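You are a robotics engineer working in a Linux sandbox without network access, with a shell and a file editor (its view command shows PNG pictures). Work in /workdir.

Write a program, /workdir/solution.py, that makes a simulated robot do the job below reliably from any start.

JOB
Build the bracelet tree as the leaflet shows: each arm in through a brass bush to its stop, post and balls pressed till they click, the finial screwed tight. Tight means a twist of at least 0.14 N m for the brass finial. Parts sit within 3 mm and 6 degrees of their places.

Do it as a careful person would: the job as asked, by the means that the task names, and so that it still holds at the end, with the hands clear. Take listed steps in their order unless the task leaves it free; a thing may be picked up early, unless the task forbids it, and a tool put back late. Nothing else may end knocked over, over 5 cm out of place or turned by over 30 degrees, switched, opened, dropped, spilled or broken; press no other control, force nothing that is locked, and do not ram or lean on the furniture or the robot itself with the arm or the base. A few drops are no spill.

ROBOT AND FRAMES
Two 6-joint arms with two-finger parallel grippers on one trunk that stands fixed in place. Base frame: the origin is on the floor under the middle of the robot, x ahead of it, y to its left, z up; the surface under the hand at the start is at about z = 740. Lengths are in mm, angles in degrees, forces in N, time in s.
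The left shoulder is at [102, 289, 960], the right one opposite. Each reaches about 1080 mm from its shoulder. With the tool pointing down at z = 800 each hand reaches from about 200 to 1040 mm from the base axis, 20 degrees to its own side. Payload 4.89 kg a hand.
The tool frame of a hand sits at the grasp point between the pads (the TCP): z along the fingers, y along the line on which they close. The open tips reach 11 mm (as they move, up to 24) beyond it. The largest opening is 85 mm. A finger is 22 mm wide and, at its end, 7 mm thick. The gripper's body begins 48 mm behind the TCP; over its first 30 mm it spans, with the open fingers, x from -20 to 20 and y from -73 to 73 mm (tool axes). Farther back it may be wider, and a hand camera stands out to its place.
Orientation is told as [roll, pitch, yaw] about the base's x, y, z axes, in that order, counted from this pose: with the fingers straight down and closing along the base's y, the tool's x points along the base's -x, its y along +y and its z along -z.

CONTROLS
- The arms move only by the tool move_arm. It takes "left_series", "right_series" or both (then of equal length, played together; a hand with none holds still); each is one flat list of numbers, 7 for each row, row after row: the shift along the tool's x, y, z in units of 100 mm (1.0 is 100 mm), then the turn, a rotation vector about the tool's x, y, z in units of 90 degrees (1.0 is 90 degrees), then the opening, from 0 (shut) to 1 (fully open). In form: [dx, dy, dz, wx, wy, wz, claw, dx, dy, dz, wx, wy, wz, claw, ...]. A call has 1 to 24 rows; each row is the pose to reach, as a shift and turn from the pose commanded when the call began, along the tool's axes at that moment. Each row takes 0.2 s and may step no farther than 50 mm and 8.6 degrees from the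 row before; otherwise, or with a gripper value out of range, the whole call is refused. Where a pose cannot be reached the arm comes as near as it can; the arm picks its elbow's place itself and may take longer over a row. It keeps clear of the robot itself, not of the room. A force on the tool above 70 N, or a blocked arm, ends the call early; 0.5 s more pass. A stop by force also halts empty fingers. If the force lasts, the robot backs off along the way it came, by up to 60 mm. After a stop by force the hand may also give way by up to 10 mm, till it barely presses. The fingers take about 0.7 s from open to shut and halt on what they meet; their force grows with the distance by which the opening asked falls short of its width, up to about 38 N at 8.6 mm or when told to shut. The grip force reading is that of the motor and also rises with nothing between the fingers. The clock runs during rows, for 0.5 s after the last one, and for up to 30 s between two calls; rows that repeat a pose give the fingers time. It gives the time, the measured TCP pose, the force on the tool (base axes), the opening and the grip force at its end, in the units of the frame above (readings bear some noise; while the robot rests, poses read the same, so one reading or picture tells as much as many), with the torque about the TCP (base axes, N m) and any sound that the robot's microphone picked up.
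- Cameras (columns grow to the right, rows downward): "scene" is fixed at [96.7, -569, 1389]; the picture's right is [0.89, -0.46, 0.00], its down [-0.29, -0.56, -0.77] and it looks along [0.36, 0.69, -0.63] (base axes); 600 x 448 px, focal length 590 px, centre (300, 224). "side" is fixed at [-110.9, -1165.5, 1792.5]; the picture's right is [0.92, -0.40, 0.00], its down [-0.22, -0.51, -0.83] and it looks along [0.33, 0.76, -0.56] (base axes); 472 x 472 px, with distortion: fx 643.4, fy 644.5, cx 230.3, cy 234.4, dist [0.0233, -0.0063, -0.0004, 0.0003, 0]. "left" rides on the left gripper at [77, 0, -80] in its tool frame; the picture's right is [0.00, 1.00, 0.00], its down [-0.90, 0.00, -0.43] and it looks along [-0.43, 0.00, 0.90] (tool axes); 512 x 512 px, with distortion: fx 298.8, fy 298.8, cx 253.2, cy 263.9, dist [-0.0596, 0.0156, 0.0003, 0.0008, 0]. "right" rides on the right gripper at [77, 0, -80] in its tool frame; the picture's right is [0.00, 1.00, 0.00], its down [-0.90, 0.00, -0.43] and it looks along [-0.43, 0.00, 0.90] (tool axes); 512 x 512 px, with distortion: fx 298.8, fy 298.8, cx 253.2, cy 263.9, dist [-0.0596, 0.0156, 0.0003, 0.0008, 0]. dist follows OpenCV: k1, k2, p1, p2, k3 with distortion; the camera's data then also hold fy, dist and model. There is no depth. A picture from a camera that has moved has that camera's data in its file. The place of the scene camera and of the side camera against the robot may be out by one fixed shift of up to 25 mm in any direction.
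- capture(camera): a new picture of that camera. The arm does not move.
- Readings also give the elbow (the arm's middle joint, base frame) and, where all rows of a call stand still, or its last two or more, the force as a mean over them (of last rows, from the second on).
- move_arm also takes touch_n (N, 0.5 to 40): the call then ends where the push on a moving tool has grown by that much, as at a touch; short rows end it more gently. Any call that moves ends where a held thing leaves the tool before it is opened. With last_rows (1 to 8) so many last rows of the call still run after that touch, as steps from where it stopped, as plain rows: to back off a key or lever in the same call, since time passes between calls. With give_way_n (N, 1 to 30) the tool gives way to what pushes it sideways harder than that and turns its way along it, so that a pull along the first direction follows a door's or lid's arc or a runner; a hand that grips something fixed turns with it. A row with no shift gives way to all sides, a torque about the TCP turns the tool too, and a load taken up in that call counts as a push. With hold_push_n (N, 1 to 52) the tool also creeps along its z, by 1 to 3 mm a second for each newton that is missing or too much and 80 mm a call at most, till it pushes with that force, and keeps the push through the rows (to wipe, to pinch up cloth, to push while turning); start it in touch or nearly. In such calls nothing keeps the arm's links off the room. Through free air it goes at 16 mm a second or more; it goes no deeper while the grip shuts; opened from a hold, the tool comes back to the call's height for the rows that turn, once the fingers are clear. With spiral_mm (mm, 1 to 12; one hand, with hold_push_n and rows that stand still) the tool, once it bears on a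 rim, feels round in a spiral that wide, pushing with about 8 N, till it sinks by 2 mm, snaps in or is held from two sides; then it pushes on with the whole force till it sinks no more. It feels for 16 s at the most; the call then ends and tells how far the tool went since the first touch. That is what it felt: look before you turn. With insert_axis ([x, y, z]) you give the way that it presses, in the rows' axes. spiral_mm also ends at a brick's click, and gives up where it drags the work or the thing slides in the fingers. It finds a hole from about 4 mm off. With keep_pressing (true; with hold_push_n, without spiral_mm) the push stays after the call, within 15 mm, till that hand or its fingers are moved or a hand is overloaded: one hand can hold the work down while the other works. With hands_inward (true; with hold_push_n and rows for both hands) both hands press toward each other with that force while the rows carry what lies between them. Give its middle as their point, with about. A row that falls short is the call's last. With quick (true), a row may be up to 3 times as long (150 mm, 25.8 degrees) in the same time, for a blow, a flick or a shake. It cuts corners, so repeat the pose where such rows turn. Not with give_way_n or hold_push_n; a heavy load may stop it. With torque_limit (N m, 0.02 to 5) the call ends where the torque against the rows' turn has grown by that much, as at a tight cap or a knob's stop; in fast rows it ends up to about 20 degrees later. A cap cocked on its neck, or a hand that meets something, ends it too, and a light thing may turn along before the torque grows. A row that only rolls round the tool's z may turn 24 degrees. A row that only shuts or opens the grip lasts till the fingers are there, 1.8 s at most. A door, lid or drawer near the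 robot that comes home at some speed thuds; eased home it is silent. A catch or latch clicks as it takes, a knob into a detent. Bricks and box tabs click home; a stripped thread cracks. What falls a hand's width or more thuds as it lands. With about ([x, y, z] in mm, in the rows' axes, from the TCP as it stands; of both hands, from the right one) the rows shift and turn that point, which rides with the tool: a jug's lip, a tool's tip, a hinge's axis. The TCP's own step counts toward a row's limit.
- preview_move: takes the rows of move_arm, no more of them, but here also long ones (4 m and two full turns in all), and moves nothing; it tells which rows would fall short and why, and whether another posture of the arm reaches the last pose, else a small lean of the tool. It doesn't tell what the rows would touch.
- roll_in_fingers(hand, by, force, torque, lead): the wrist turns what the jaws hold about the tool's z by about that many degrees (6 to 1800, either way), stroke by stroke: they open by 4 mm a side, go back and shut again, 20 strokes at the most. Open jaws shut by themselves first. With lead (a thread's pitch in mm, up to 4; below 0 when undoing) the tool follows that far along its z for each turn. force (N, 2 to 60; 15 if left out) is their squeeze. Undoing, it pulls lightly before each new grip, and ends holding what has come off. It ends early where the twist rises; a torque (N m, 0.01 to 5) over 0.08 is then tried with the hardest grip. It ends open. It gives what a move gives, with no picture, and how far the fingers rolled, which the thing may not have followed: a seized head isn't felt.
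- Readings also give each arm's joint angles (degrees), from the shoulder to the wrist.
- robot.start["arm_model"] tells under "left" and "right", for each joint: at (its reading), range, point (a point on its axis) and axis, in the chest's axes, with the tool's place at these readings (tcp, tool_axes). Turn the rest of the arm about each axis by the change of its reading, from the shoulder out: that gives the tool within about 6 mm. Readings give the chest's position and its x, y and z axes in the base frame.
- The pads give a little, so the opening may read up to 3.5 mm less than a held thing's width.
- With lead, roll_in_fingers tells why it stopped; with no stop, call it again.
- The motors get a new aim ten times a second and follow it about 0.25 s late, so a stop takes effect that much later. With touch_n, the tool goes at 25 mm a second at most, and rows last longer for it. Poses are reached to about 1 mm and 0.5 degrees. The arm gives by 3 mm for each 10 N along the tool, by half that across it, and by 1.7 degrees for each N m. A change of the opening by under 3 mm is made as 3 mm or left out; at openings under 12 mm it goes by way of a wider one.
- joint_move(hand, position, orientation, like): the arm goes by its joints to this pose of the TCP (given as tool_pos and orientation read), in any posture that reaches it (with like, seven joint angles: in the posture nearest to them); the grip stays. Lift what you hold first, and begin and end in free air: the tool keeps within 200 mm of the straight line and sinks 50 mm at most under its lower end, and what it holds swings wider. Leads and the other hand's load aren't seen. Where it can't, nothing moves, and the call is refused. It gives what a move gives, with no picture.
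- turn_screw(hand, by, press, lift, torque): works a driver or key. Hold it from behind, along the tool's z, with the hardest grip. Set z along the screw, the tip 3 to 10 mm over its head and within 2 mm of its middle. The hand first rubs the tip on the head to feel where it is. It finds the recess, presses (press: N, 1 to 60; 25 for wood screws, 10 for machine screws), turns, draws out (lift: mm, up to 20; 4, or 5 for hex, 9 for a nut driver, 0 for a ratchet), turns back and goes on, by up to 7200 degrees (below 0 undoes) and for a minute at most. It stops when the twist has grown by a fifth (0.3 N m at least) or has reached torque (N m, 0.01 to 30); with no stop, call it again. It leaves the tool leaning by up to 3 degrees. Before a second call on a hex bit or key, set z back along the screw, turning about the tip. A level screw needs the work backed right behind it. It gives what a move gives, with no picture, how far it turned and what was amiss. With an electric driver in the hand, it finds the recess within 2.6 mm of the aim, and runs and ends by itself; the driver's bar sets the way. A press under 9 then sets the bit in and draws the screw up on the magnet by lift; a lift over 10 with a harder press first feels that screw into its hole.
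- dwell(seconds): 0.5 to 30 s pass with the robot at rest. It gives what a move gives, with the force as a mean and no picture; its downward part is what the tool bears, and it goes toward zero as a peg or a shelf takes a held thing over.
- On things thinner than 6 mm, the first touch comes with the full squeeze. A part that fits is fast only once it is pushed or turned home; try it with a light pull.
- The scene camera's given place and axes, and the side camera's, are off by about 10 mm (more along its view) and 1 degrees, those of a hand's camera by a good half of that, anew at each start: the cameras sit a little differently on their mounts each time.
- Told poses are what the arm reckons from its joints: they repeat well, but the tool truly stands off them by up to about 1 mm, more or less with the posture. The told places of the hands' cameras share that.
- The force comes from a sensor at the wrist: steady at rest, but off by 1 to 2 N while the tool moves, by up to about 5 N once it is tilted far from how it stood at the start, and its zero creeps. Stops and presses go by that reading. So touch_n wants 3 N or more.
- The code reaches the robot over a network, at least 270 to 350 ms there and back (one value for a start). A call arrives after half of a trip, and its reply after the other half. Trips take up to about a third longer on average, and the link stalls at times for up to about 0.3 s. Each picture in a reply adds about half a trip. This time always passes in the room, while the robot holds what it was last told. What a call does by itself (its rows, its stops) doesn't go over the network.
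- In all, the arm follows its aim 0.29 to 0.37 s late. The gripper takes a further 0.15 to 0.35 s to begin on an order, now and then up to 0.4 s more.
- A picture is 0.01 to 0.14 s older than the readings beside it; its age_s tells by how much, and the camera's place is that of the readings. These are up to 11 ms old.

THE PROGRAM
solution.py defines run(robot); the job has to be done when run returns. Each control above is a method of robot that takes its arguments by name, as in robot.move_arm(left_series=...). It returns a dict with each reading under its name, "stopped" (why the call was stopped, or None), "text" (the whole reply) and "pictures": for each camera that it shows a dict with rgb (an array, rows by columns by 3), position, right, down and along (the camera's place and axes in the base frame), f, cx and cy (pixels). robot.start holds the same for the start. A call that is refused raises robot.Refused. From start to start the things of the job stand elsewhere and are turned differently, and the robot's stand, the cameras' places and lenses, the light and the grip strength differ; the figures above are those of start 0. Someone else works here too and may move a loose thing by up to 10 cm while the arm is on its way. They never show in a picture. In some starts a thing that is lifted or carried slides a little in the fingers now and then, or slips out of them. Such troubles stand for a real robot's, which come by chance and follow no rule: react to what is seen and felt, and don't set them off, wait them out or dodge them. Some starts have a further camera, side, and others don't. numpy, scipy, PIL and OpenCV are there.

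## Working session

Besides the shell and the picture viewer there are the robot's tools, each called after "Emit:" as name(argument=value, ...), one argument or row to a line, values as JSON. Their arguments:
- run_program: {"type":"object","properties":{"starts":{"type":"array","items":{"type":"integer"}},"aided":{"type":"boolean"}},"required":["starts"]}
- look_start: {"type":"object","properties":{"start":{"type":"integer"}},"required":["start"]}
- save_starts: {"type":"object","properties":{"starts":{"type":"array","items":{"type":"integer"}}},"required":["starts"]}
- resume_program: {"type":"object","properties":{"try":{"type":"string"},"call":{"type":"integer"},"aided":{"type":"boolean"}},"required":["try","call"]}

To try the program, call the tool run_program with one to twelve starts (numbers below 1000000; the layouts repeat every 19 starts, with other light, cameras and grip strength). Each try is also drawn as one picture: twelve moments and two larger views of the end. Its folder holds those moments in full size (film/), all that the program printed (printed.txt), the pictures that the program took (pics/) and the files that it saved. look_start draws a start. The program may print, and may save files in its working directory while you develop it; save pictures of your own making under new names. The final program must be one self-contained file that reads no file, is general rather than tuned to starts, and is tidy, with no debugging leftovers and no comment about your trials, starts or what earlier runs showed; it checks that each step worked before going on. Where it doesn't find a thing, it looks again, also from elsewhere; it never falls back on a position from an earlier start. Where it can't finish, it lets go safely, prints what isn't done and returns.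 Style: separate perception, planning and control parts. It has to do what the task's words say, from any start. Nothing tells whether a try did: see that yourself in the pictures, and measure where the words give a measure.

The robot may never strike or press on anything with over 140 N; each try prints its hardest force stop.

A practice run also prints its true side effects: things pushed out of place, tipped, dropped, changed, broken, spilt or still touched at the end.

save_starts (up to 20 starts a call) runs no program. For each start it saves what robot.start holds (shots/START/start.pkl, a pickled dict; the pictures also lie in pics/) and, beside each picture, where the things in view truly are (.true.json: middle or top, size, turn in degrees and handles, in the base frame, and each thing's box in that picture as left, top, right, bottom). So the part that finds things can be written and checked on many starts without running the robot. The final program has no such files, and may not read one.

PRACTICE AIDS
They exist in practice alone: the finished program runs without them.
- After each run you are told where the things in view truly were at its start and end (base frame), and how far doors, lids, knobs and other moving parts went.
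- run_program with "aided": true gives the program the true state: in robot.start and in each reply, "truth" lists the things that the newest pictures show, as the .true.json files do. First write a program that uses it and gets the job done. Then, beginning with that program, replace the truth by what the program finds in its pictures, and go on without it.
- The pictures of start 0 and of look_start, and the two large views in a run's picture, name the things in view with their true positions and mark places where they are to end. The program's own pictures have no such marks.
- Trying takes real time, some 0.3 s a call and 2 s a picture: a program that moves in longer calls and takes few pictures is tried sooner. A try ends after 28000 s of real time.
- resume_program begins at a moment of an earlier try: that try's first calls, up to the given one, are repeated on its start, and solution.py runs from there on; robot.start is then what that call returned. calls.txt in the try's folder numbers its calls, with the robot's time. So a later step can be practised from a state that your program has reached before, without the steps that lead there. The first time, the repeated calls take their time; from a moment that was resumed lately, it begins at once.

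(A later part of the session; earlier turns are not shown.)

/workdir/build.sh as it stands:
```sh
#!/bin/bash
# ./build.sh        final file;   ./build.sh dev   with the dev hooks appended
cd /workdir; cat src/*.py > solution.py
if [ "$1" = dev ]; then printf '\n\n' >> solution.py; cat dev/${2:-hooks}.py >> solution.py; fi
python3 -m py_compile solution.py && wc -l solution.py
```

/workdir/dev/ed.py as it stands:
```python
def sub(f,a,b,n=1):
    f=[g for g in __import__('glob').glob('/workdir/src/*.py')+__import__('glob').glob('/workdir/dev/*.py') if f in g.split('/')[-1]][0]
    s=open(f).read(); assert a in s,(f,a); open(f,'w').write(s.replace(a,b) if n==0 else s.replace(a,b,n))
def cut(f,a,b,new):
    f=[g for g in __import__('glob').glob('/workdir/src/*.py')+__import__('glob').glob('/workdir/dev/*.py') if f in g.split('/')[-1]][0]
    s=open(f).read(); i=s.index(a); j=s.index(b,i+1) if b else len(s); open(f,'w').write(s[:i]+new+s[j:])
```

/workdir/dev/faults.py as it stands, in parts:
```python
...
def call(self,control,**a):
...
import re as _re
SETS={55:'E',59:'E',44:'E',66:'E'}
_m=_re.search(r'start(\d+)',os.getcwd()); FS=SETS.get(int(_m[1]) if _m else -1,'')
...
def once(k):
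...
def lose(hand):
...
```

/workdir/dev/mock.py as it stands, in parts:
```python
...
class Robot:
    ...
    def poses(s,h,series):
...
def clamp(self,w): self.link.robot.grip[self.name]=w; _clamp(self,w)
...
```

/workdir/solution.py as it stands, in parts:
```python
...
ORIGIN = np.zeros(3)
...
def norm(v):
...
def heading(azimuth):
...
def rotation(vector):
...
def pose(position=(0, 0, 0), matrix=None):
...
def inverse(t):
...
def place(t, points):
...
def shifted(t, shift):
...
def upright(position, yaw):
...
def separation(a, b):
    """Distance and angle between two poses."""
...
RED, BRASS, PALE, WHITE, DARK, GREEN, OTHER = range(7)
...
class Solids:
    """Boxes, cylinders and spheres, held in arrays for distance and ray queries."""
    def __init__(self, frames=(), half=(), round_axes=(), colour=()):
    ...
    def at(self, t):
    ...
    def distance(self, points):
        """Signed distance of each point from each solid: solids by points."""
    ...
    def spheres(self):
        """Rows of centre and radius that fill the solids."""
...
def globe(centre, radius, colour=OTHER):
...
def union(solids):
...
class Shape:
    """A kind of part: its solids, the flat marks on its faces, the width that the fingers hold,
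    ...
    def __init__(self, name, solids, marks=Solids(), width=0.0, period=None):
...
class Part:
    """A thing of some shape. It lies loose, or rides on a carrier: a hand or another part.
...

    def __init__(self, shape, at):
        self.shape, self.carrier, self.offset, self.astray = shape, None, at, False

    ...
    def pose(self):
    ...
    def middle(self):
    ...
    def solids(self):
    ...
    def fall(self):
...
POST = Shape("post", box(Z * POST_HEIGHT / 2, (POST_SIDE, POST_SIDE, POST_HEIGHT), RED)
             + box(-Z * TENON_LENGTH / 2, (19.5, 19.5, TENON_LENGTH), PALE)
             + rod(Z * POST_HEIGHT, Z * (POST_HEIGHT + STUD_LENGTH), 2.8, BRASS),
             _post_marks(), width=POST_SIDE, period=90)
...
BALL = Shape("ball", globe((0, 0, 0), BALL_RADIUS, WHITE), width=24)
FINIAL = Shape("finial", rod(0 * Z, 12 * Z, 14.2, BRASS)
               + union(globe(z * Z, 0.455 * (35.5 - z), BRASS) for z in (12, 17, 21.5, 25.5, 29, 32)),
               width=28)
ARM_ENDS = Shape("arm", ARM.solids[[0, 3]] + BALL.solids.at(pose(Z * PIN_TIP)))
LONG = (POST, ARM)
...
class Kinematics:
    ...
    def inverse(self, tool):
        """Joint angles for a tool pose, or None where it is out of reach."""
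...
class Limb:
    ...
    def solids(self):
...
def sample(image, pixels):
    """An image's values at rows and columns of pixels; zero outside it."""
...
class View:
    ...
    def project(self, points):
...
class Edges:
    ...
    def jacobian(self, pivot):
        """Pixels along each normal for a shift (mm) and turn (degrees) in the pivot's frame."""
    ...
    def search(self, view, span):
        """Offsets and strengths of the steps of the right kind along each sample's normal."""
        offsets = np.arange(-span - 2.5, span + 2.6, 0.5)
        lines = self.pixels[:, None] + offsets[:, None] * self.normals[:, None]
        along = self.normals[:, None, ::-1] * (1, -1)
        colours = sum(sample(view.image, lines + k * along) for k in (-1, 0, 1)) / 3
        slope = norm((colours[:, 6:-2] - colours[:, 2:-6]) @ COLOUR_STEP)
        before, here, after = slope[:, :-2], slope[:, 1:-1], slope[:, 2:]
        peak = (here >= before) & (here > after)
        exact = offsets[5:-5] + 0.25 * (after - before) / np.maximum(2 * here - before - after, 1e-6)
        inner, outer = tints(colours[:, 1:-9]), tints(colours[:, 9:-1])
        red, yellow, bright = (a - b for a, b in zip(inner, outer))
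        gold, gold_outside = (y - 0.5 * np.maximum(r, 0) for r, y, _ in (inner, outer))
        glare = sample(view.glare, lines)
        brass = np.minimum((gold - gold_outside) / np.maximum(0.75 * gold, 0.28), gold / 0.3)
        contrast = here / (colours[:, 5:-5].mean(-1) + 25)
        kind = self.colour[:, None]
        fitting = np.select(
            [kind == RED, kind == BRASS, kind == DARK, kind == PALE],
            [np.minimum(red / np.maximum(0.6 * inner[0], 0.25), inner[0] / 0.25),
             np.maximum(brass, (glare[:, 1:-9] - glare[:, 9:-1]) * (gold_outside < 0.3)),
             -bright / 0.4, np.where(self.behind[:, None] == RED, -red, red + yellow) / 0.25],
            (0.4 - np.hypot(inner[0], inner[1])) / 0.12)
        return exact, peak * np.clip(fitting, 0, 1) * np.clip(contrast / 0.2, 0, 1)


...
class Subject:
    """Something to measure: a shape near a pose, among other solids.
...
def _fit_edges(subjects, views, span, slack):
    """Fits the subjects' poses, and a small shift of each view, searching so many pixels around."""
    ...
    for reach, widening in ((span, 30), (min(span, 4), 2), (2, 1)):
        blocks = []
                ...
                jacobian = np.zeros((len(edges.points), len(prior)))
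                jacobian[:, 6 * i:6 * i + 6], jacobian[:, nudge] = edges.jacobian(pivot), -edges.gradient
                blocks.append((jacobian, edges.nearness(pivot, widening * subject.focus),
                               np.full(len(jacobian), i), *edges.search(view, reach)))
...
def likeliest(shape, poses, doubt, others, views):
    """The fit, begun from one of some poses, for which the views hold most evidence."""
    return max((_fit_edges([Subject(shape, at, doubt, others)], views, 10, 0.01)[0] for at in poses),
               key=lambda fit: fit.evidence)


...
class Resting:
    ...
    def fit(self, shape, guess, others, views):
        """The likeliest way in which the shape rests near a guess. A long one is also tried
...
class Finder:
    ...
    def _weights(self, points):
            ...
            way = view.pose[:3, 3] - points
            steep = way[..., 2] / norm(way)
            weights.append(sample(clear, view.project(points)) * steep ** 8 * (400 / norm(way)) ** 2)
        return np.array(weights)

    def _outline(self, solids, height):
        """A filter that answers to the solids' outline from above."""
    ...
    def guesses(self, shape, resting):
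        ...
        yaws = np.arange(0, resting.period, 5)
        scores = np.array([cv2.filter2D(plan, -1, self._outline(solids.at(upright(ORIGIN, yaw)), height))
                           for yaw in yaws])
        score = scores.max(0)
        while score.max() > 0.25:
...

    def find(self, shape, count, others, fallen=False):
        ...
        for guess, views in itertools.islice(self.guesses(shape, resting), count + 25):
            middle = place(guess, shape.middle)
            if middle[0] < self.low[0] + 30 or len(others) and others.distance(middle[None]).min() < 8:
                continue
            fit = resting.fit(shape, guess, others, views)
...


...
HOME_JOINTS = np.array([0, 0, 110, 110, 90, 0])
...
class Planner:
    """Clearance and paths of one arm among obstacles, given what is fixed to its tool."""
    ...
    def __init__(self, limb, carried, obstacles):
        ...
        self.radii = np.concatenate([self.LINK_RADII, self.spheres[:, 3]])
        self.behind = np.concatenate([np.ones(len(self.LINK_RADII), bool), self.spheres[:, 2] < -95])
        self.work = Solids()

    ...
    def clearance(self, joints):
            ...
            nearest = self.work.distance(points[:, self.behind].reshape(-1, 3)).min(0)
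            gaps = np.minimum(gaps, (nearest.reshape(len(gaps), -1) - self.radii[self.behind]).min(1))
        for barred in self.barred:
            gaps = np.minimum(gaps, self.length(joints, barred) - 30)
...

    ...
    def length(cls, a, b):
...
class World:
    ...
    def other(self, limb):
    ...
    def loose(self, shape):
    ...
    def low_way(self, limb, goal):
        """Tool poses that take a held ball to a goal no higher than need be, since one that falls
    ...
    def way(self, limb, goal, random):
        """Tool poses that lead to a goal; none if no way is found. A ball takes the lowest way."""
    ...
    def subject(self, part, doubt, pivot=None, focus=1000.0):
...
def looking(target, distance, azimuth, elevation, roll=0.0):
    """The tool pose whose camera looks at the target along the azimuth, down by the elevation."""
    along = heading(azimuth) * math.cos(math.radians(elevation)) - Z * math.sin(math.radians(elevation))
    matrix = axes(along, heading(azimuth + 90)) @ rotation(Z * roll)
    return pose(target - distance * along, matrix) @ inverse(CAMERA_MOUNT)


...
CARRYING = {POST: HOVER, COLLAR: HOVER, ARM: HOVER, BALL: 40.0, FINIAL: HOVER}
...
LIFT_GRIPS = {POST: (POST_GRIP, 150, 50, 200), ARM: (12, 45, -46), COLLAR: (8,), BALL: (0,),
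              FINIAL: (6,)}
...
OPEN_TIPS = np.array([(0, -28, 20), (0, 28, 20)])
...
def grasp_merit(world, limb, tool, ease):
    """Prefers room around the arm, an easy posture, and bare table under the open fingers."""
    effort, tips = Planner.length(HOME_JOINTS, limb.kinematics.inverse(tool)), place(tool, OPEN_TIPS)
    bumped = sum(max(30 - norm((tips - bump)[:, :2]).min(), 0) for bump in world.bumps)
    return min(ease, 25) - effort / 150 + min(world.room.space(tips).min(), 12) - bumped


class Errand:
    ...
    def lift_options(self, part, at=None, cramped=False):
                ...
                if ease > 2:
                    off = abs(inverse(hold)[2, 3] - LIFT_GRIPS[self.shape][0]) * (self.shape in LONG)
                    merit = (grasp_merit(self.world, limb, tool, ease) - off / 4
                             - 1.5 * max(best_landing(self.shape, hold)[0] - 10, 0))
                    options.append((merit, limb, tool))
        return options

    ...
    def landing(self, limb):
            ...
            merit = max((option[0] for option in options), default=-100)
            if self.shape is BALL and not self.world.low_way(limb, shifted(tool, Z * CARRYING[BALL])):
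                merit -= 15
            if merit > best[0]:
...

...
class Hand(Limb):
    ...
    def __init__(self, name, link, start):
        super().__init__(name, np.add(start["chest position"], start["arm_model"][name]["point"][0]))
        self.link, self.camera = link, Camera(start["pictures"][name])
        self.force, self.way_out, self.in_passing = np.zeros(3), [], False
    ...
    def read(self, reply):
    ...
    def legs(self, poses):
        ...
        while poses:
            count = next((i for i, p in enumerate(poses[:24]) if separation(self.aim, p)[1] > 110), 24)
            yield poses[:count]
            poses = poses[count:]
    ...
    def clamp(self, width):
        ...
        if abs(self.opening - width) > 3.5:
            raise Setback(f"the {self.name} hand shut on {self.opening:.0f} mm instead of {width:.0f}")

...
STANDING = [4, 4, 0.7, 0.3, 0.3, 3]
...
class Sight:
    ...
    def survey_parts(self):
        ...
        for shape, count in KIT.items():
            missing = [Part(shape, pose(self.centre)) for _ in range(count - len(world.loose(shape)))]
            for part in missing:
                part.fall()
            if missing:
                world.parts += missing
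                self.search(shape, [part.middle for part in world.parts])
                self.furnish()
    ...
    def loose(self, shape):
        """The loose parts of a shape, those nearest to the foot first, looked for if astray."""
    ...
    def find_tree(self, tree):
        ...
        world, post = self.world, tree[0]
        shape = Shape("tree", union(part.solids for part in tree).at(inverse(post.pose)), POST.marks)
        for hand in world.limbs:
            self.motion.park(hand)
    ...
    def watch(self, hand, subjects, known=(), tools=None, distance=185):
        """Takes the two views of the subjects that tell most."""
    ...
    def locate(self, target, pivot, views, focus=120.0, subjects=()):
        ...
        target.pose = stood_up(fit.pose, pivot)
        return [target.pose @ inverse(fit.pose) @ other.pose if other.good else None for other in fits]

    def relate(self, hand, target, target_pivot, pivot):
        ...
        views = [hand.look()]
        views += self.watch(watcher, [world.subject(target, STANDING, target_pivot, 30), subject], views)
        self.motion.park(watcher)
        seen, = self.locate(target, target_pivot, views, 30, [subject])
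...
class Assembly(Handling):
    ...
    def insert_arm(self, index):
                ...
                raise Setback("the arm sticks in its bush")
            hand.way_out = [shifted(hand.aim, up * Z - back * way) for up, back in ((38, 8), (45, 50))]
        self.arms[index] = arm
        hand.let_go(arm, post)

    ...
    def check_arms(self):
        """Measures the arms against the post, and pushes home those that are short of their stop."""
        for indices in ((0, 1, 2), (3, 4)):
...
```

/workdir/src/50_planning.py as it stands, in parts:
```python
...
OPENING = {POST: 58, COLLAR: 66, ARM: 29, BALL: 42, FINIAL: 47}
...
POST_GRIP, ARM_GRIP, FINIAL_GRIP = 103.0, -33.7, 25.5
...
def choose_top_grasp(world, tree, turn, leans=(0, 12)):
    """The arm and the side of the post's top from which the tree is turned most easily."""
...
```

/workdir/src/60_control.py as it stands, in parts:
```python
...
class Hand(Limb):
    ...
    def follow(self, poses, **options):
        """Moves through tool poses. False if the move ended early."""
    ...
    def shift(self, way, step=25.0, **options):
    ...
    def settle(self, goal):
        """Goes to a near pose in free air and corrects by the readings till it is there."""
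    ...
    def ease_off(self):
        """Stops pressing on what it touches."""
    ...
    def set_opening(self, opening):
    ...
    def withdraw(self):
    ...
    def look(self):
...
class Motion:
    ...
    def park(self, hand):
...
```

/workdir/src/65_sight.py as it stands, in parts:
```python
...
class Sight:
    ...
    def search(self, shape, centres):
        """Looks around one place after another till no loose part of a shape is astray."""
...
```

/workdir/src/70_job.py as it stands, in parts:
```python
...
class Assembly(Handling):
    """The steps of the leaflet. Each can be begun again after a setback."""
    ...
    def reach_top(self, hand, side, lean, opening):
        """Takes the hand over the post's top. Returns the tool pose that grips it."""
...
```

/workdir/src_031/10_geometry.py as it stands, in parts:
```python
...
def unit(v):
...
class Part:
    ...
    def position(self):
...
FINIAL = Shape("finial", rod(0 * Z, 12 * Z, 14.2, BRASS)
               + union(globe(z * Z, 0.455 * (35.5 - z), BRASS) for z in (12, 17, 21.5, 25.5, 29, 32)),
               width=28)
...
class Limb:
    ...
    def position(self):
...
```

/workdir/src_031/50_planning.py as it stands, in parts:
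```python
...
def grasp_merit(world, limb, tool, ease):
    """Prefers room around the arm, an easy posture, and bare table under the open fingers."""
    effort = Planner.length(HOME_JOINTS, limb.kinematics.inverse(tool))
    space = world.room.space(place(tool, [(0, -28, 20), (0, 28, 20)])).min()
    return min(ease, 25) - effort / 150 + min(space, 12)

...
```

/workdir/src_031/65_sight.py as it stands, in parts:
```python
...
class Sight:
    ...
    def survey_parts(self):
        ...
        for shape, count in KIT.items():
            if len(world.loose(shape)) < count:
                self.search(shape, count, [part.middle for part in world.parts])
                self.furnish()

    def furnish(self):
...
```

```bash
cd /workdir; cat > /tmp/t.py <<'E'
import glob,re
for f in sorted(glob.glob('/workdir/runs/0[23]*/log.txt')):
    for l in open(f):
        m=re.search(r'FIT \S+ (\w+) s([\d.]+) n(\d+)',l)
        if m and float(m[2])<0.43 and '031' not in f: print(f.split('/')[-2],l.strip()[:170])
E
python3 /tmp/t.py | head -30
```

```text
028_start22 [386 713s] FIT 0386_015 arm s0.06 n298 moved [-0.91 -2.97 -2.31] turn [ 0.84 -1.02 -0.01] err [ 4.19 76.51 77.35] yaw 175.0 tilt 87
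028_start22 [1507 2817s] FIT 1507_067 post s0.28 n106 moved [ 5.19 -3.49 -0.01] turn [ 0.03 -0.04  0.58] err [ 3.55 -2.47 -0.01] yaw -66.0 tilt 0
028_start23 [383 690s] FIT 0383_011 post s0.08 n131 moved [-13.61   1.95   0.02] turn [ 0.02 -0.01  1.03] err [ 16.24 -33.23   0.02] yaw -93.0 tilt 0
028_start25 [106 192s] FIT 0106_001 post s0.03 n201 moved [-0.08 -0.16  0.59] turn [-0.03  0.3   0.01] err [ 57.22 -39.34   0.63] yaw -102.0 tilt 90
028_start25 [152 279s] FIT 0152_003 foot s0.03 n438 moved [ 0.59 -1.74 -0.09] turn [-0.    0.01  0.2 ] err [-19.31  53.29  -0.43] yaw -115.0 tilt 0
028_start25 [222 409s] FIT 0222_005 collar s0.21 n183 moved [ 0.27 20.32  1.55] turn [-0.   -0.   -1.76] err [ -4.99 -47.79   0.39] yaw 176.0 tilt 0
028_start25 [317 591s] FIT 0317_009 arm s0.34 n188 moved [ 6.38 -2.79 -3.26] turn [-0.04  0.08 -0.  ] err [-60.   -23.07  -3.48] yaw -68.0 tilt 90
028_start25 [691 1321s] FIT 0691_021 ball s0.28 n32 moved [-3.53 -5.11 -0.01] turn [-0. -0.  0.] err [ 1.84 23.78  0.09] yaw -104.0 tilt 0
028_start25 [930 1725s] FIT 0930_029 ball s0.00 n0 moved [0. 0. 0.] turn [0. 0. 0.] err [ 247.47 -449.53   -4.15] yaw -104.0 tilt 0
030_start36 [865 1629s] FIT 0865_029 ball s0.42 n185 moved [ 4.73  8.94 -7.43] turn [-0. -0. -0.] err [ 155.4   132.68 -123.19] yaw -3.0 tilt 90
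```

```bash
cd /workdir; cat > /tmp/e.py <<'E'
exec(open('/workdir/dev/ed.py').read())
sub('10_geo','''               + union(globe(z * Z, 0.455 * (35.5 - z), BRASS) for z in (12, 17, 21.5, 25.5, 29, 32)),
               width=28)''','''               + union(globe(z * Z, 0.455 * (35.5 - z), BRASS)
                       for z in (12, 17, 21.5, 25.5, 29, 32)), width=28)''')
sub('30_meas','''        exact = offsets[5:-5] + 0.25 * (after - before) / np.maximum(2 * here - before - after, 1e-6)
''','''        curvature = np.maximum(2 * here - before - after, 1e-6)
        exact = offsets[5:-5] + 0.25 * (after - before) / curvature
''')
sub('30_meas','''                jacobian[:, 6 * i:6 * i + 6], jacobian[:, nudge] = edges.jacobian(pivot), -edges.gradient
''','''                jacobian[:, 6 * i:6 * i + 6] = edges.jacobian(pivot)
                jacobian[:, nudge] = -edges.gradient
''')
sub('30_meas','''    return max((_fit_edges([Subject(shape, at, doubt, others)], views, 10, 0.01)[0] for at in poses),
               key=lambda fit: fit.evidence)''','''    fits = [_fit_edges([Subject(shape, at, doubt, others)], views, 10, 0.01)[0] for at in poses]
    return max(fits, key=lambda fit: fit.evidence)''')
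sub('40_find','''            steep = way[..., 2] / norm(way)
            weights.append(sample(clear, view.project(points)) * steep ** 8 * (400 / norm(way)) ** 2)
''','''            steep, near = way[..., 2] / norm(way), 400 / norm(way)
            weights.append(sample(clear, view.project(points)) * steep ** 8 * near ** 2)
''')
sub('40_find','''        scores = np.array([cv2.filter2D(plan, -1, self._outline(solids.at(upright(ORIGIN, yaw)), height))
                           for yaw in yaws])
''','''        outlines = [self._outline(solids.at(upright(ORIGIN, yaw)), height) for yaw in yaws]
        scores = np.array([cv2.filter2D(plan, -1, outline) for outline in outlines])
''')
sub('40_find','''            middle = place(guess, shape.middle)
            if middle[0] < self.low[0] + 30 or len(others) and others.distance(middle[None]).min() < 8:
''','''            middle = place(guess, shape.middle)
            if middle[0] < self.low[0] + 30 or np.any(others.distance(middle[None]) < 8):
''')
sub('50_plan','''        self.behind = np.concatenate([np.ones(len(self.LINK_RADII), bool), self.spheres[:, 2] < -95])
''','''        self.behind = np.pad(self.spheres[:, 2] < -95, (len(self.LINK_RADII), 0), constant_values=1)
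''')
sub('50_plan','''            gaps = np.minimum(gaps, (nearest.reshape(len(gaps), -1) - self.radii[self.behind]).min(1))
''','''            nearest = nearest.reshape(len(gaps), -1) - self.radii[self.behind]
            gaps = np.minimum(gaps, nearest.min(1))
''')
sub('50_plan','''    along = heading(azimuth) * math.cos(math.radians(elevation)) - Z * math.sin(math.radians(elevation))
''','''    along = rotation(elevation * heading(azimuth + 90)) @ heading(azimuth)
''')
sub('50_plan','''    effort, tips = Planner.length(HOME_JOINTS, limb.kinematics.inverse(tool)), place(tool, OPEN_TIPS)
''','''    effort = Planner.length(HOME_JOINTS, limb.kinematics.inverse(tool))
    tips = place(tool, OPEN_TIPS)
''')
sub('50_plan','''                    off = abs(inverse(hold)[2, 3] - LIFT_GRIPS[self.shape][0]) * (self.shape in LONG)
                    merit = (grasp_merit(self.world, limb, tool, ease) - off / 4
''','''                    off = abs(inverse(hold)[2, 3] - LIFT_GRIPS[self.shape][0])
                    merit = (grasp_merit(self.world, limb, tool, ease)
                             - off / 4 * (self.shape in LONG)
''')
sub('50_plan','''            if self.shape is BALL and not self.world.low_way(limb, shifted(tool, Z * CARRYING[BALL])):
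''','''            above = shifted(tool, Z * CARRYING[self.shape])
            if self.shape is BALL and not self.world.low_way(limb, above):
''')
sub('60_cont','''        super().__init__(name, np.add(start["chest position"], start["arm_model"][name]["point"][0]))
''','''        first_axis = start["arm_model"][name]["point"][0]
        super().__init__(name, np.add(start["chest position"], first_axis))
''')
sub('60_cont','''            count = next((i for i, p in enumerate(poses[:24]) if separation(self.aim, p)[1] > 110), 24)
''','''            far = (i for i, tool in enumerate(poses[:24]) if separation(self.aim, tool)[1] > 110)
            count = next(far, 24)
''')
sub('60_cont','''hand shut on {self.opening:.0f} mm instead of {width:.0f}")''','''hand shut on {self.opening:.0f} mm, not {width:.0f}")''')
sub('65_sight','''            missing = [Part(shape, pose(self.centre)) for _ in range(count - len(world.loose(shape)))]
            for part in missing:
                part.fall()
            if missing:
                world.parts += missing
''','''            if len(world.loose(shape)) < count:
                for _ in range(count - len(world.loose(shape))):
                    world.parts.append(Part(shape, pose(self.centre), astray=True))
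''')
sub('10_geo','''    def __init__(self, shape, at):
        self.shape, self.carrier, self.offset, self.astray = shape, None, at, False''','''    def __init__(self, shape, at, astray=False):
        self.shape, self.carrier, self.offset, self.astray = shape, None, at, astray''')
sub('65_sight','''        shape = Shape("tree", union(part.solids for part in tree).at(inverse(post.pose)), POST.marks)
''','''        solids = union(part.solids for part in tree).at(inverse(post.pose))
        shape = Shape("tree", solids, POST.marks)
''')
sub('65_sight','''        return [target.pose @ inverse(fit.pose) @ other.pose if other.good else None for other in fits]
''','''        righting = target.pose @ inverse(fit.pose)
        return [righting @ other.pose if other.good else None for other in fits]
''')
sub('65_sight','''        views += self.watch(watcher, [world.subject(target, STANDING, target_pivot, 30), subject], views)
''','''        both = [world.subject(target, STANDING, target_pivot, 30), subject]
        views += self.watch(watcher, both, views)
''')
sub('70_job','''            hand.way_out = [shifted(hand.aim, up * Z - back * way) for up, back in ((38, 8), (45, 50))]
''','''            hand.way_out = [shifted(hand.aim, up * Z - back * way)
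                            for up, back in ((38, 8), (45, 50))]
''')
sub('70_job','Measures the arms against the post, and pushes home those that are short of their stop.','Measures the arms against the post, and pushes home those short of their stop.')
E
python3 /tmp/e.py; ./build.sh; awk 'length>100{print FILENAME":"FNR": "$0}' src/*.py; python3 dev/unused.py; python3 - <<'E'
exec(open('/workdir/solution.py').read())
print(np.pad(np.array([True,False]),(2,0),constant_values=1))
print(Solids().distance(np.zeros((1,3))).shape)
a,e=37,52
print(rotation(e*heading(a+90))@heading(a), heading(a)*math.cos(math.radians(e))-Z*math.sin(math.radians(e)))
E
```

```text
2943 solution.py
[ True  True  True False]
(0, 1)
[ 0.49168912  0.37051433 -0.78801075] [ 0.49168912  0.37051433 -0.78801075]
```

```bash
cd /workdir; cat > /tmp/e.py <<'E'
exec(open('/workdir/dev/ed.py').read())
sub('faults_extra',"SETS={55:'E',59:'E',44:'E',66:'E'}","SETS={41:'F',46:'F',51:'F',54:'D'}")
open('/workdir/dev/faults_extra.py','a').write('''
if FS=='F':
    _bb=Assembly.bring_ball; NB=[0]
    def bring_ball(self,hand,arm):
        NB[0]+=1
        if NB[0]==1: print('FAULT tray'); hand.shift(25*heading(int(_m[1])*50)); lose(hand)
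        if NB[0]==5: print('FAULT low'); hand.shift(70*unit((self.post.position-hand.position)*(1,1,0))); lose(hand)
        _bb(self,hand,arm)
        if NB[0] in (3,7): print('FAULT at pin',hand.position); lose(hand)
    Assembly.bring_ball=bring_ball
_fin=Assembly.finish
def finish(self):
    _fin(self)
    if not once('probe'): return
    hand,side,lean=choose_top_grasp(self.world,self.tree,0,leans=(0,))
    grasp=self.reach_top(hand,side,lean,OPENING[FINIAL]); grasp[2,3]=self.finial.position[2]+FINIAL_GRIP
    hand.settle(grasp); r=hand.link.call('dwell',seconds=1.0); t0=r[hand.name+'_wrist_torque'][2]
    hand.clamp(FINIAL.width); out=[]
    def yaws():
        hand.look(); return [t.get('yaw') for n in ('finial','post') for t in ST['truth'] if n in t['name']]
    out.append(yaws())
    for k in range(16):
        hand.follow([hand.aim@upright(ORIGIN,-0.5)]*3); r=hand.link.call('dwell',seconds=0.5); out.append(round(r[hand.name+'_wrist_torque'][2]-t0,3))
        if k%4==3: out.append(yaws())
    print('PROBE',out); hand.ease_off(); hand.set_opening(47); hand.withdraw(); self.motion.park(hand)
Assembly.finish=finish
''')
E
python3 /tmp/e.py; cat dev/hooks.py dev/faults_extra.py > dev/faults.py; export OMP_NUM_THREADS=1; (timeout 500 python3 dev/mock.py "[6,9]" "[0,2]" > /tmp/m1.txt 2>&1 &  MODE=move timeout 500 python3 dev/mock.py "[3,13,16]" "[1]" > /tmp/m2.txt 2>&1; wait); grep -h "OK\|FAIL\|Error" /tmp/m1.txt /tmp/m2.txt | cut -c1-200; cp -r src src_032; ./build.sh dev faults; rm -f runs/031*/ck_* runs/031*/fit_*
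```

```text
6/0 OK t1585 pics73 cpu52 turns[-70, -90, 90] carry[115  11   9   6   6] takers ['l', 'r'] {}
9/0 OK t1576 pics74 cpu52 turns[-81, -81, -90, 90] carry[138  11   9   6   6] takers ['l', 'r'] {}
6/2 OK t1876 pics98 cpu66 turns[-70, -90, 90] carry[158  11   9   6   6] takers ['l', 'r'] {}
9/2 OK t2093 pics123 cpu125 turns[-81, -81, -90, 90] carry[192  13  13  10  11] takers ['l', 'r'] {}
3/1 OK t1575 pics74 cpu57 turns[-21, -90, 90] carry[139  11   9   6   6] takers ['l', 'r'] {}
13/1 OK t1636 pics78 cpu53 turns[-66, -66, -90, 90] carry[121  11   9   6   6] takers ['l', 'r'] {}
16/1 OK t1647 pics74 cpu64 turns[-17, -90, 90] carry[147  11   9   6   6] takers ['l', 'r'] {}
3130 solution.py
```

Emit:
run_program(
  starts=[41,46,51,54],
  aided=true,
)

```text
start 41: the program ran to its end; ended at 3421 s after 1745 calls; force stops 0; side effects: none; picture: runs/032_start41/film.png
truly, at the start (base frame, mm): weighted tree foot middle [464.0, 60.0, 755.0], turned 105.0 degrees; square collar middle [322.0, 11.0, 748.0], turned 90.0 degrees; cross arm middle [413.0, 374.0, 765.0], turned -87.0 degrees; cross arm middle [415.0, 333.0, 765.0], turned -87.0 degrees; cross arm middle [417.0, 291.0, 765.0], turned -87.0 degrees; cross arm middle [420.0, 250.0, 765.0], turned -87.0 degrees; cross arm middle [422.0, 207.0, 765.0], turned -87.0 degrees; tree post middle [355.0, -113.0, 755.0], turned -95.0 degrees; end ball middle [239.0, -227.0, 758.0], turned -81.0 degrees; end ball middle [248.0, -286.0, 758.0], turned -81.0 degrees; end ball middle [303.0, -217.0, 758.0], turned -81.0 degrees; end ball middle [312.0, -276.0, 758.0], turned -81.0 degrees; end ball middle [367.0, -207.0, 758.0], turned -81.0 degrees; brass finial middle [376.0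, -267.0, 765.0], turned -81.0 degrees; leaflet middle [710.0, 83.0, 873.0], turned -91.0 degrees; arm rest board middle [424.0, 292.0, 752.0], turned -87.0 degrees
truly, at the end (base frame, mm): weighted tree foot middle [465.0, 61.0, 755.0], turned 76.0 degrees; square collar middle [464.0, 61.0, 778.0], turned -14.0 degrees; cross arm middle [458.0, 62.0, 959.0], turned -104.0 degrees; cross arm middle [459.0, 62.0, 879.0], turned -104.0 degrees; cross arm middle [466.0, 67.0, 999.0], turned 166.0 degrees; cross arm middle [466.0, 67.0, 919.0], turned 166.0 degrees; cross arm middle [466.0, 67.0, 839.0], turned 166.0 degrees; tree post middle [465.0, 61.0, 893.0], turned -104.0 degrees; end ball middle [445.0, -19.0, 919.0], turned 166.0 degrees; end ball middle [445.0, -19.0, 839.0], turned -14.0 degrees; end ball middle [545.0, 41.0, 879.0], turned 76.0 degrees; end ball middle [545.0, 42.0, 959.0], turned 76.0 degrees; end ball middle [445.0, -19.0, 999.0], turned 166.0 degrees; brass finial middle [465.0, 61.0, 1042.0], turned -29.0 degrees; blue lead middle [311.0, -540.0, 743.0]; blue plug middle [444.0, -598.0, 747.0], turned -90.0 degrees
[583] FAULT tray
[586] setback: the ball slipped (injected)
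[756] FAULT at pin [453.3 -68.2 969.7]
[758] setback: the ball slipped (injected)
[930] FAULT low
[933] setback: the ball slipped (injected)
[1160] FAULT at pin [447.9 -67.2 927.7]
[1162] setback: the ball slipped (injected)
[1736] PROBE [[-37.0, -104.0], -0.25, -0.24, -0.25, -0.23, [-35.0, -104.0], -0.23, -0.23, -0.21, -0.21, [-33.0, -104.0], -0.21, -0.18, -0.2, -0.2, [-32.0, -104.0], -0.2, -0.2, -0.2, -0.18, [-30.0, -104.0]]
calls 1745 sim 3421.1 real 3445 cpu 264

start 46: the program ran to its end; ended at 3445 s after 1731 calls; force stops 0; side effects: none; picture: runs/032_start46/film.png
truly, at the start (base frame, mm): weighted tree foot middle [454.0, -10.0, 755.0], turned 11.0 degrees; square collar middle [313.0, -364.0, 748.0], turned 110.0 degrees; cross arm middle [494.0, 301.0, 765.0], turned -84.0 degrees; cross arm middle [498.0, 259.0, 765.0], turned -84.0 degrees; cross arm middle [502.0, 217.0, 765.0], turned -84.0 degrees; cross arm middle [506.0, 177.0, 765.0], turned -84.0 degrees; cross arm middle [510.0, 133.0, 765.0], turned -84.0 degrees; tree post middle [426.0, -164.0, 755.0], turned -82.0 degrees; end ball middle [401.0, -311.0, 758.0], turned -68.0 degrees; end ball middle [424.0, -366.0, 758.0], turned -68.0 degrees; end ball middle [462.0, -286.0, 758.0], turned -68.0 degrees; end ball middle [484.0, -342.0, 758.0], turned -68.0 degrees; end ball middle [522.0, -262.0, 758.0], turned -68.0 degrees; brass finial middle [545.0, -317.0, 765.0], turned -68.0 degrees; leaflet middle [762.0, 100.0, 873.0], turned -94.0 degrees; arm rest board middle [508.0, 218.0, 752.0], turned -84.0 degrees
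truly, at the end (base frame, mm): weighted tree foot middle [455.0, -14.0, 755.0], turned -6.0 degrees; square collar middle [455.0, -14.0, 778.0], turned -96.0 degrees; cross arm middle [448.0, -13.0, 959.0], turned -96.0 degrees; cross arm middle [449.0, -13.0, 879.0], turned -96.0 degrees; cross arm middle [456.0, -8.0, 999.0], turned 174.0 degrees; cross arm middle [456.0, -8.0, 919.0], turned 174.0 degrees; cross arm middle [456.0, -8.0, 839.0], turned 174.0 degrees; tree post middle [455.0, -14.0, 893.0], turned -96.0 degrees; end ball middle [446.0, -96.0, 999.0], turned 173.0 degrees; end ball middle [446.0, -96.0, 839.0], turned -6.0 degrees; end ball middle [537.0, -23.0, 879.0], turned -96.0 degrees; end ball middle [536.0, -23.0, 959.0], turned 84.0 degrees; end ball middle [446.0, -96.0, 919.0], turned -6.0 degrees; brass finial middle [455.0, -14.0, 1042.0], turned -20.0 degrees; blue lead middle [311.0, -590.0, 743.0]; blue plug middle [444.0, -532.0, 747.0], turned -90.0 degrees
[579] FAULT tray
[582] setback: the ball slipped (injected)
[736] FAULT at pin [ 443.4 -140.4  970.9]
[738] setback: the ball slipped (injected)
[911] FAULT low
[914] setback: the ball slipped (injected)
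[1032] setback: the fingers met something above the ball
[1209] FAULT at pin [ 452.9 -142.8  928.7]
[1211] setback: the ball slipped (injected)
[1724] PROBE [[-24.0, -100.0], 0.03, 0.01, -0.01, -0.03, [-24.0, -100.0], -0.03, -0.03, -0.11, -0.02, [-23.0, -99.0], -0.15, -0.09, -0.01, -0.02, [-22.0, -98.0], -0.15, -0.03, -0.2, -0.2, [-20.0, -96.0]]
calls 1731 sim 3444.9 real 3401 cpu 263

start 51: the program ran to its end; ended at 3750 s after 1908 calls; force stops 0; side effects: none; picture: runs/032_start51/film.png
truly, at the start (base frame, mm): weighted tree foot middle [513.0, 38.0, 755.0], turned -143.0 degrees; square collar middle [334.0, -11.0, 748.0], turned 130.0 degrees; cross arm middle [492.0, 400.0, 765.0], turned -95.0 degrees; cross arm middle [488.0, 358.0, 765.0], turned -95.0 degrees; cross arm middle [484.0, 316.0, 765.0], turned -95.0 degrees; cross arm middle [481.0, 276.0, 765.0], turned -95.0 degrees; cross arm middle [477.0, 233.0, 765.0], turned -95.0 degrees; tree post middle [405.0, -167.0, 755.0], turned -87.0 degrees; end ball middle [412.0, -268.0, 758.0], turned -86.0 degrees; end ball middle [416.0, -328.0, 758.0], turned -86.0 degrees; end ball middle [477.0, -264.0, 758.0], turned -86.0 degrees; end ball middle [481.0, -324.0, 758.0], turned -86.0 degrees; end ball middle [542.0, -260.0, 758.0], turned -86.0 degrees; brass finial middle [546.0, -320.0, 765.0], turned -86.0 degrees; knob board middle [479.0, -294.0, 747.0], turned -86.0 degrees; leaflet middle [750.0, -37.0, 873.0], turned -84.0 degrees
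truly, at the end (base frame, mm): weighted tree foot middle [513.0, 36.0, 755.0], turned 80.0 degrees; square collar middle [513.0, 35.0, 778.0], turned -100.0 degrees; cross arm middle [507.0, 37.0, 959.0], turned -99.0 degrees; cross arm middle [507.0, 37.0, 879.0], turned -99.0 degrees; cross arm middle [514.0, 42.0, 999.0], turned 171.0 degrees; cross arm middle [514.0, 42.0, 919.0], turned 171.0 degrees; cross arm middle [514.0, 42.0, 839.0], turned 171.0 degrees; tree post middle [513.0, 36.0, 893.0], turned -99.0 degrees; end ball middle [499.0, -46.0, 919.0], turned -9.0 degrees; end ball middle [499.0, -46.0, 999.0], turned 171.0 degrees; end ball middle [595.0, 22.0, 879.0], turned 81.0 degrees; end ball middle [499.0, -46.0, 839.0], turned 170.0 degrees; end ball middle [595.0, 22.0, 959.0], turned 81.0 degrees; brass finial middle [513.0, 36.0, 1042.0], turned -27.0 degrees; blue lead middle [311.0, -540.0, 743.0]; blue plug middle [444.0, -598.0, 747.0], turned -90.0 degrees
[603] FAULT tray
[606] setback: the ball slipped (injected)
[827] FAULT at pin [501.4 -92.5 969.2]
[829] setback: the ball slipped (injected)
[1073] FAULT low
[1076] setback: the ball slipped (injected)
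[1295] FAULT at pin [500.1 -92.1 928.2]
[1297] setback: the ball slipped (injected)
[1794] setback: arms had slid back from their stops
[1837] setback: arms had slid back from their stops
[1901] PROBE [[-35.0, -100.0], -0.24, -0.25, -0.25, -0.24, [-34.0, -100.0], -0.23, -0.23, -0.21, -0.2, [-31.0, -100.0], -0.19, -0.19, -0.15, -0.16, [-30.0, -100.0], -0.16, -0.15, -0.14, -0.16, [-27.0, -100.0]]
calls 1908 sim 3749.6 real 3968 cpu 256

start 54: the program ran to its end; ended at 2828 s after 1403 calls; force stops 0; side effects: none; picture: runs/032_start54/film.png
truly, at the start (base frame, mm): weighted tree foot middle [430.0, 131.0, 755.0], turned 12.0 degrees; square collar middle [270.0, 170.0, 748.0], turned -70.0 degrees; cross arm middle [364.0, 471.0, 765.0], turned -70.0 degrees; cross arm middle [378.0, 432.0, 765.0], turned -70.0 degrees; cross arm middle [393.0, 392.0, 765.0], turned -70.0 degrees; cross arm middle [407.0, 354.0, 765.0], turned -70.0 degrees; cross arm middle [421.0, 313.0, 765.0], turned -70.0 degrees; tree post middle [449.0, -82.0, 755.0], turned -74.0 degrees; end ball middle [235.0, -212.0, 758.0], turned -92.0 degrees; end ball middle [233.0, -272.0, 758.0], turned -92.0 degrees; end ball middle [300.0, -214.0, 758.0], turned -92.0 degrees; end ball middle [298.0, -274.0, 758.0], turned -92.0 degrees; end ball middle [365.0, -217.0, 758.0], turned -92.0 degrees; brass finial middle [363.0, -277.0, 765.0], turned -92.0 degrees; arm rest board middle [398.0, 395.0, 752.0], turned -70.0 degrees; knob board middle [299.0, -244.0, 747.0], turned -92.0 degrees
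truly, at the end (base frame, mm): weighted tree foot middle [429.0, 132.0, 755.0], turned -174.0 degrees; square collar middle [430.0, 131.0, 778.0], turned -175.0 degrees; cross arm middle [435.0, 132.0, 959.0], turned 96.0 degrees; cross arm middle [435.0, 132.0, 879.0], turned 96.0 degrees; cross arm middle [430.0, 126.0, 999.0], turned 6.0 degrees; cross arm middle [430.0, 125.0, 919.0], turned 6.0 degrees; cross arm middle [430.0, 124.0, 839.0], turned 6.0 degrees; tree post middle [429.0, 132.0, 893.0], turned 96.0 degrees; end ball middle [421.0, 213.0, 839.0], turned -175.0 degrees; end ball middle [421.0, 214.0, 999.0], turned -174.0 degrees; end ball middle [347.0, 124.0, 959.0], turned -85.0 degrees; end ball middle [422.0, 213.0, 919.0], turned -174.0 degrees; end ball middle [347.0, 124.0, 879.0], turned -85.0 degrees; brass finial middle [429.0, 132.0, 1042.0], turned 55.0 degrees; blue lead middle [311.0, -490.0, 743.0]; blue plug middle [444.0, -548.0, 747.0], turned -90.0 degrees
[153] setback: the foot isn't seen where it stood
[1274] setback: arms had slid back from their stops
[1324] setback: arms had slid back from their stops
[1396] PROBE [[47.0, 95.0], -0.22, -0.23, -0.24, -0.23, [49.0, 95.0], -0.23, -0.21, -0.23, -0.2, [51.0, 96.0], -0.23, -0.21, -0.21, -0.19, [53.0, 96.0], -0.21, -0.2, -0.2, -0.19, [55.0, 96.0]]
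calls 1403 sim 2828.2 real 2879 cpu 239
```

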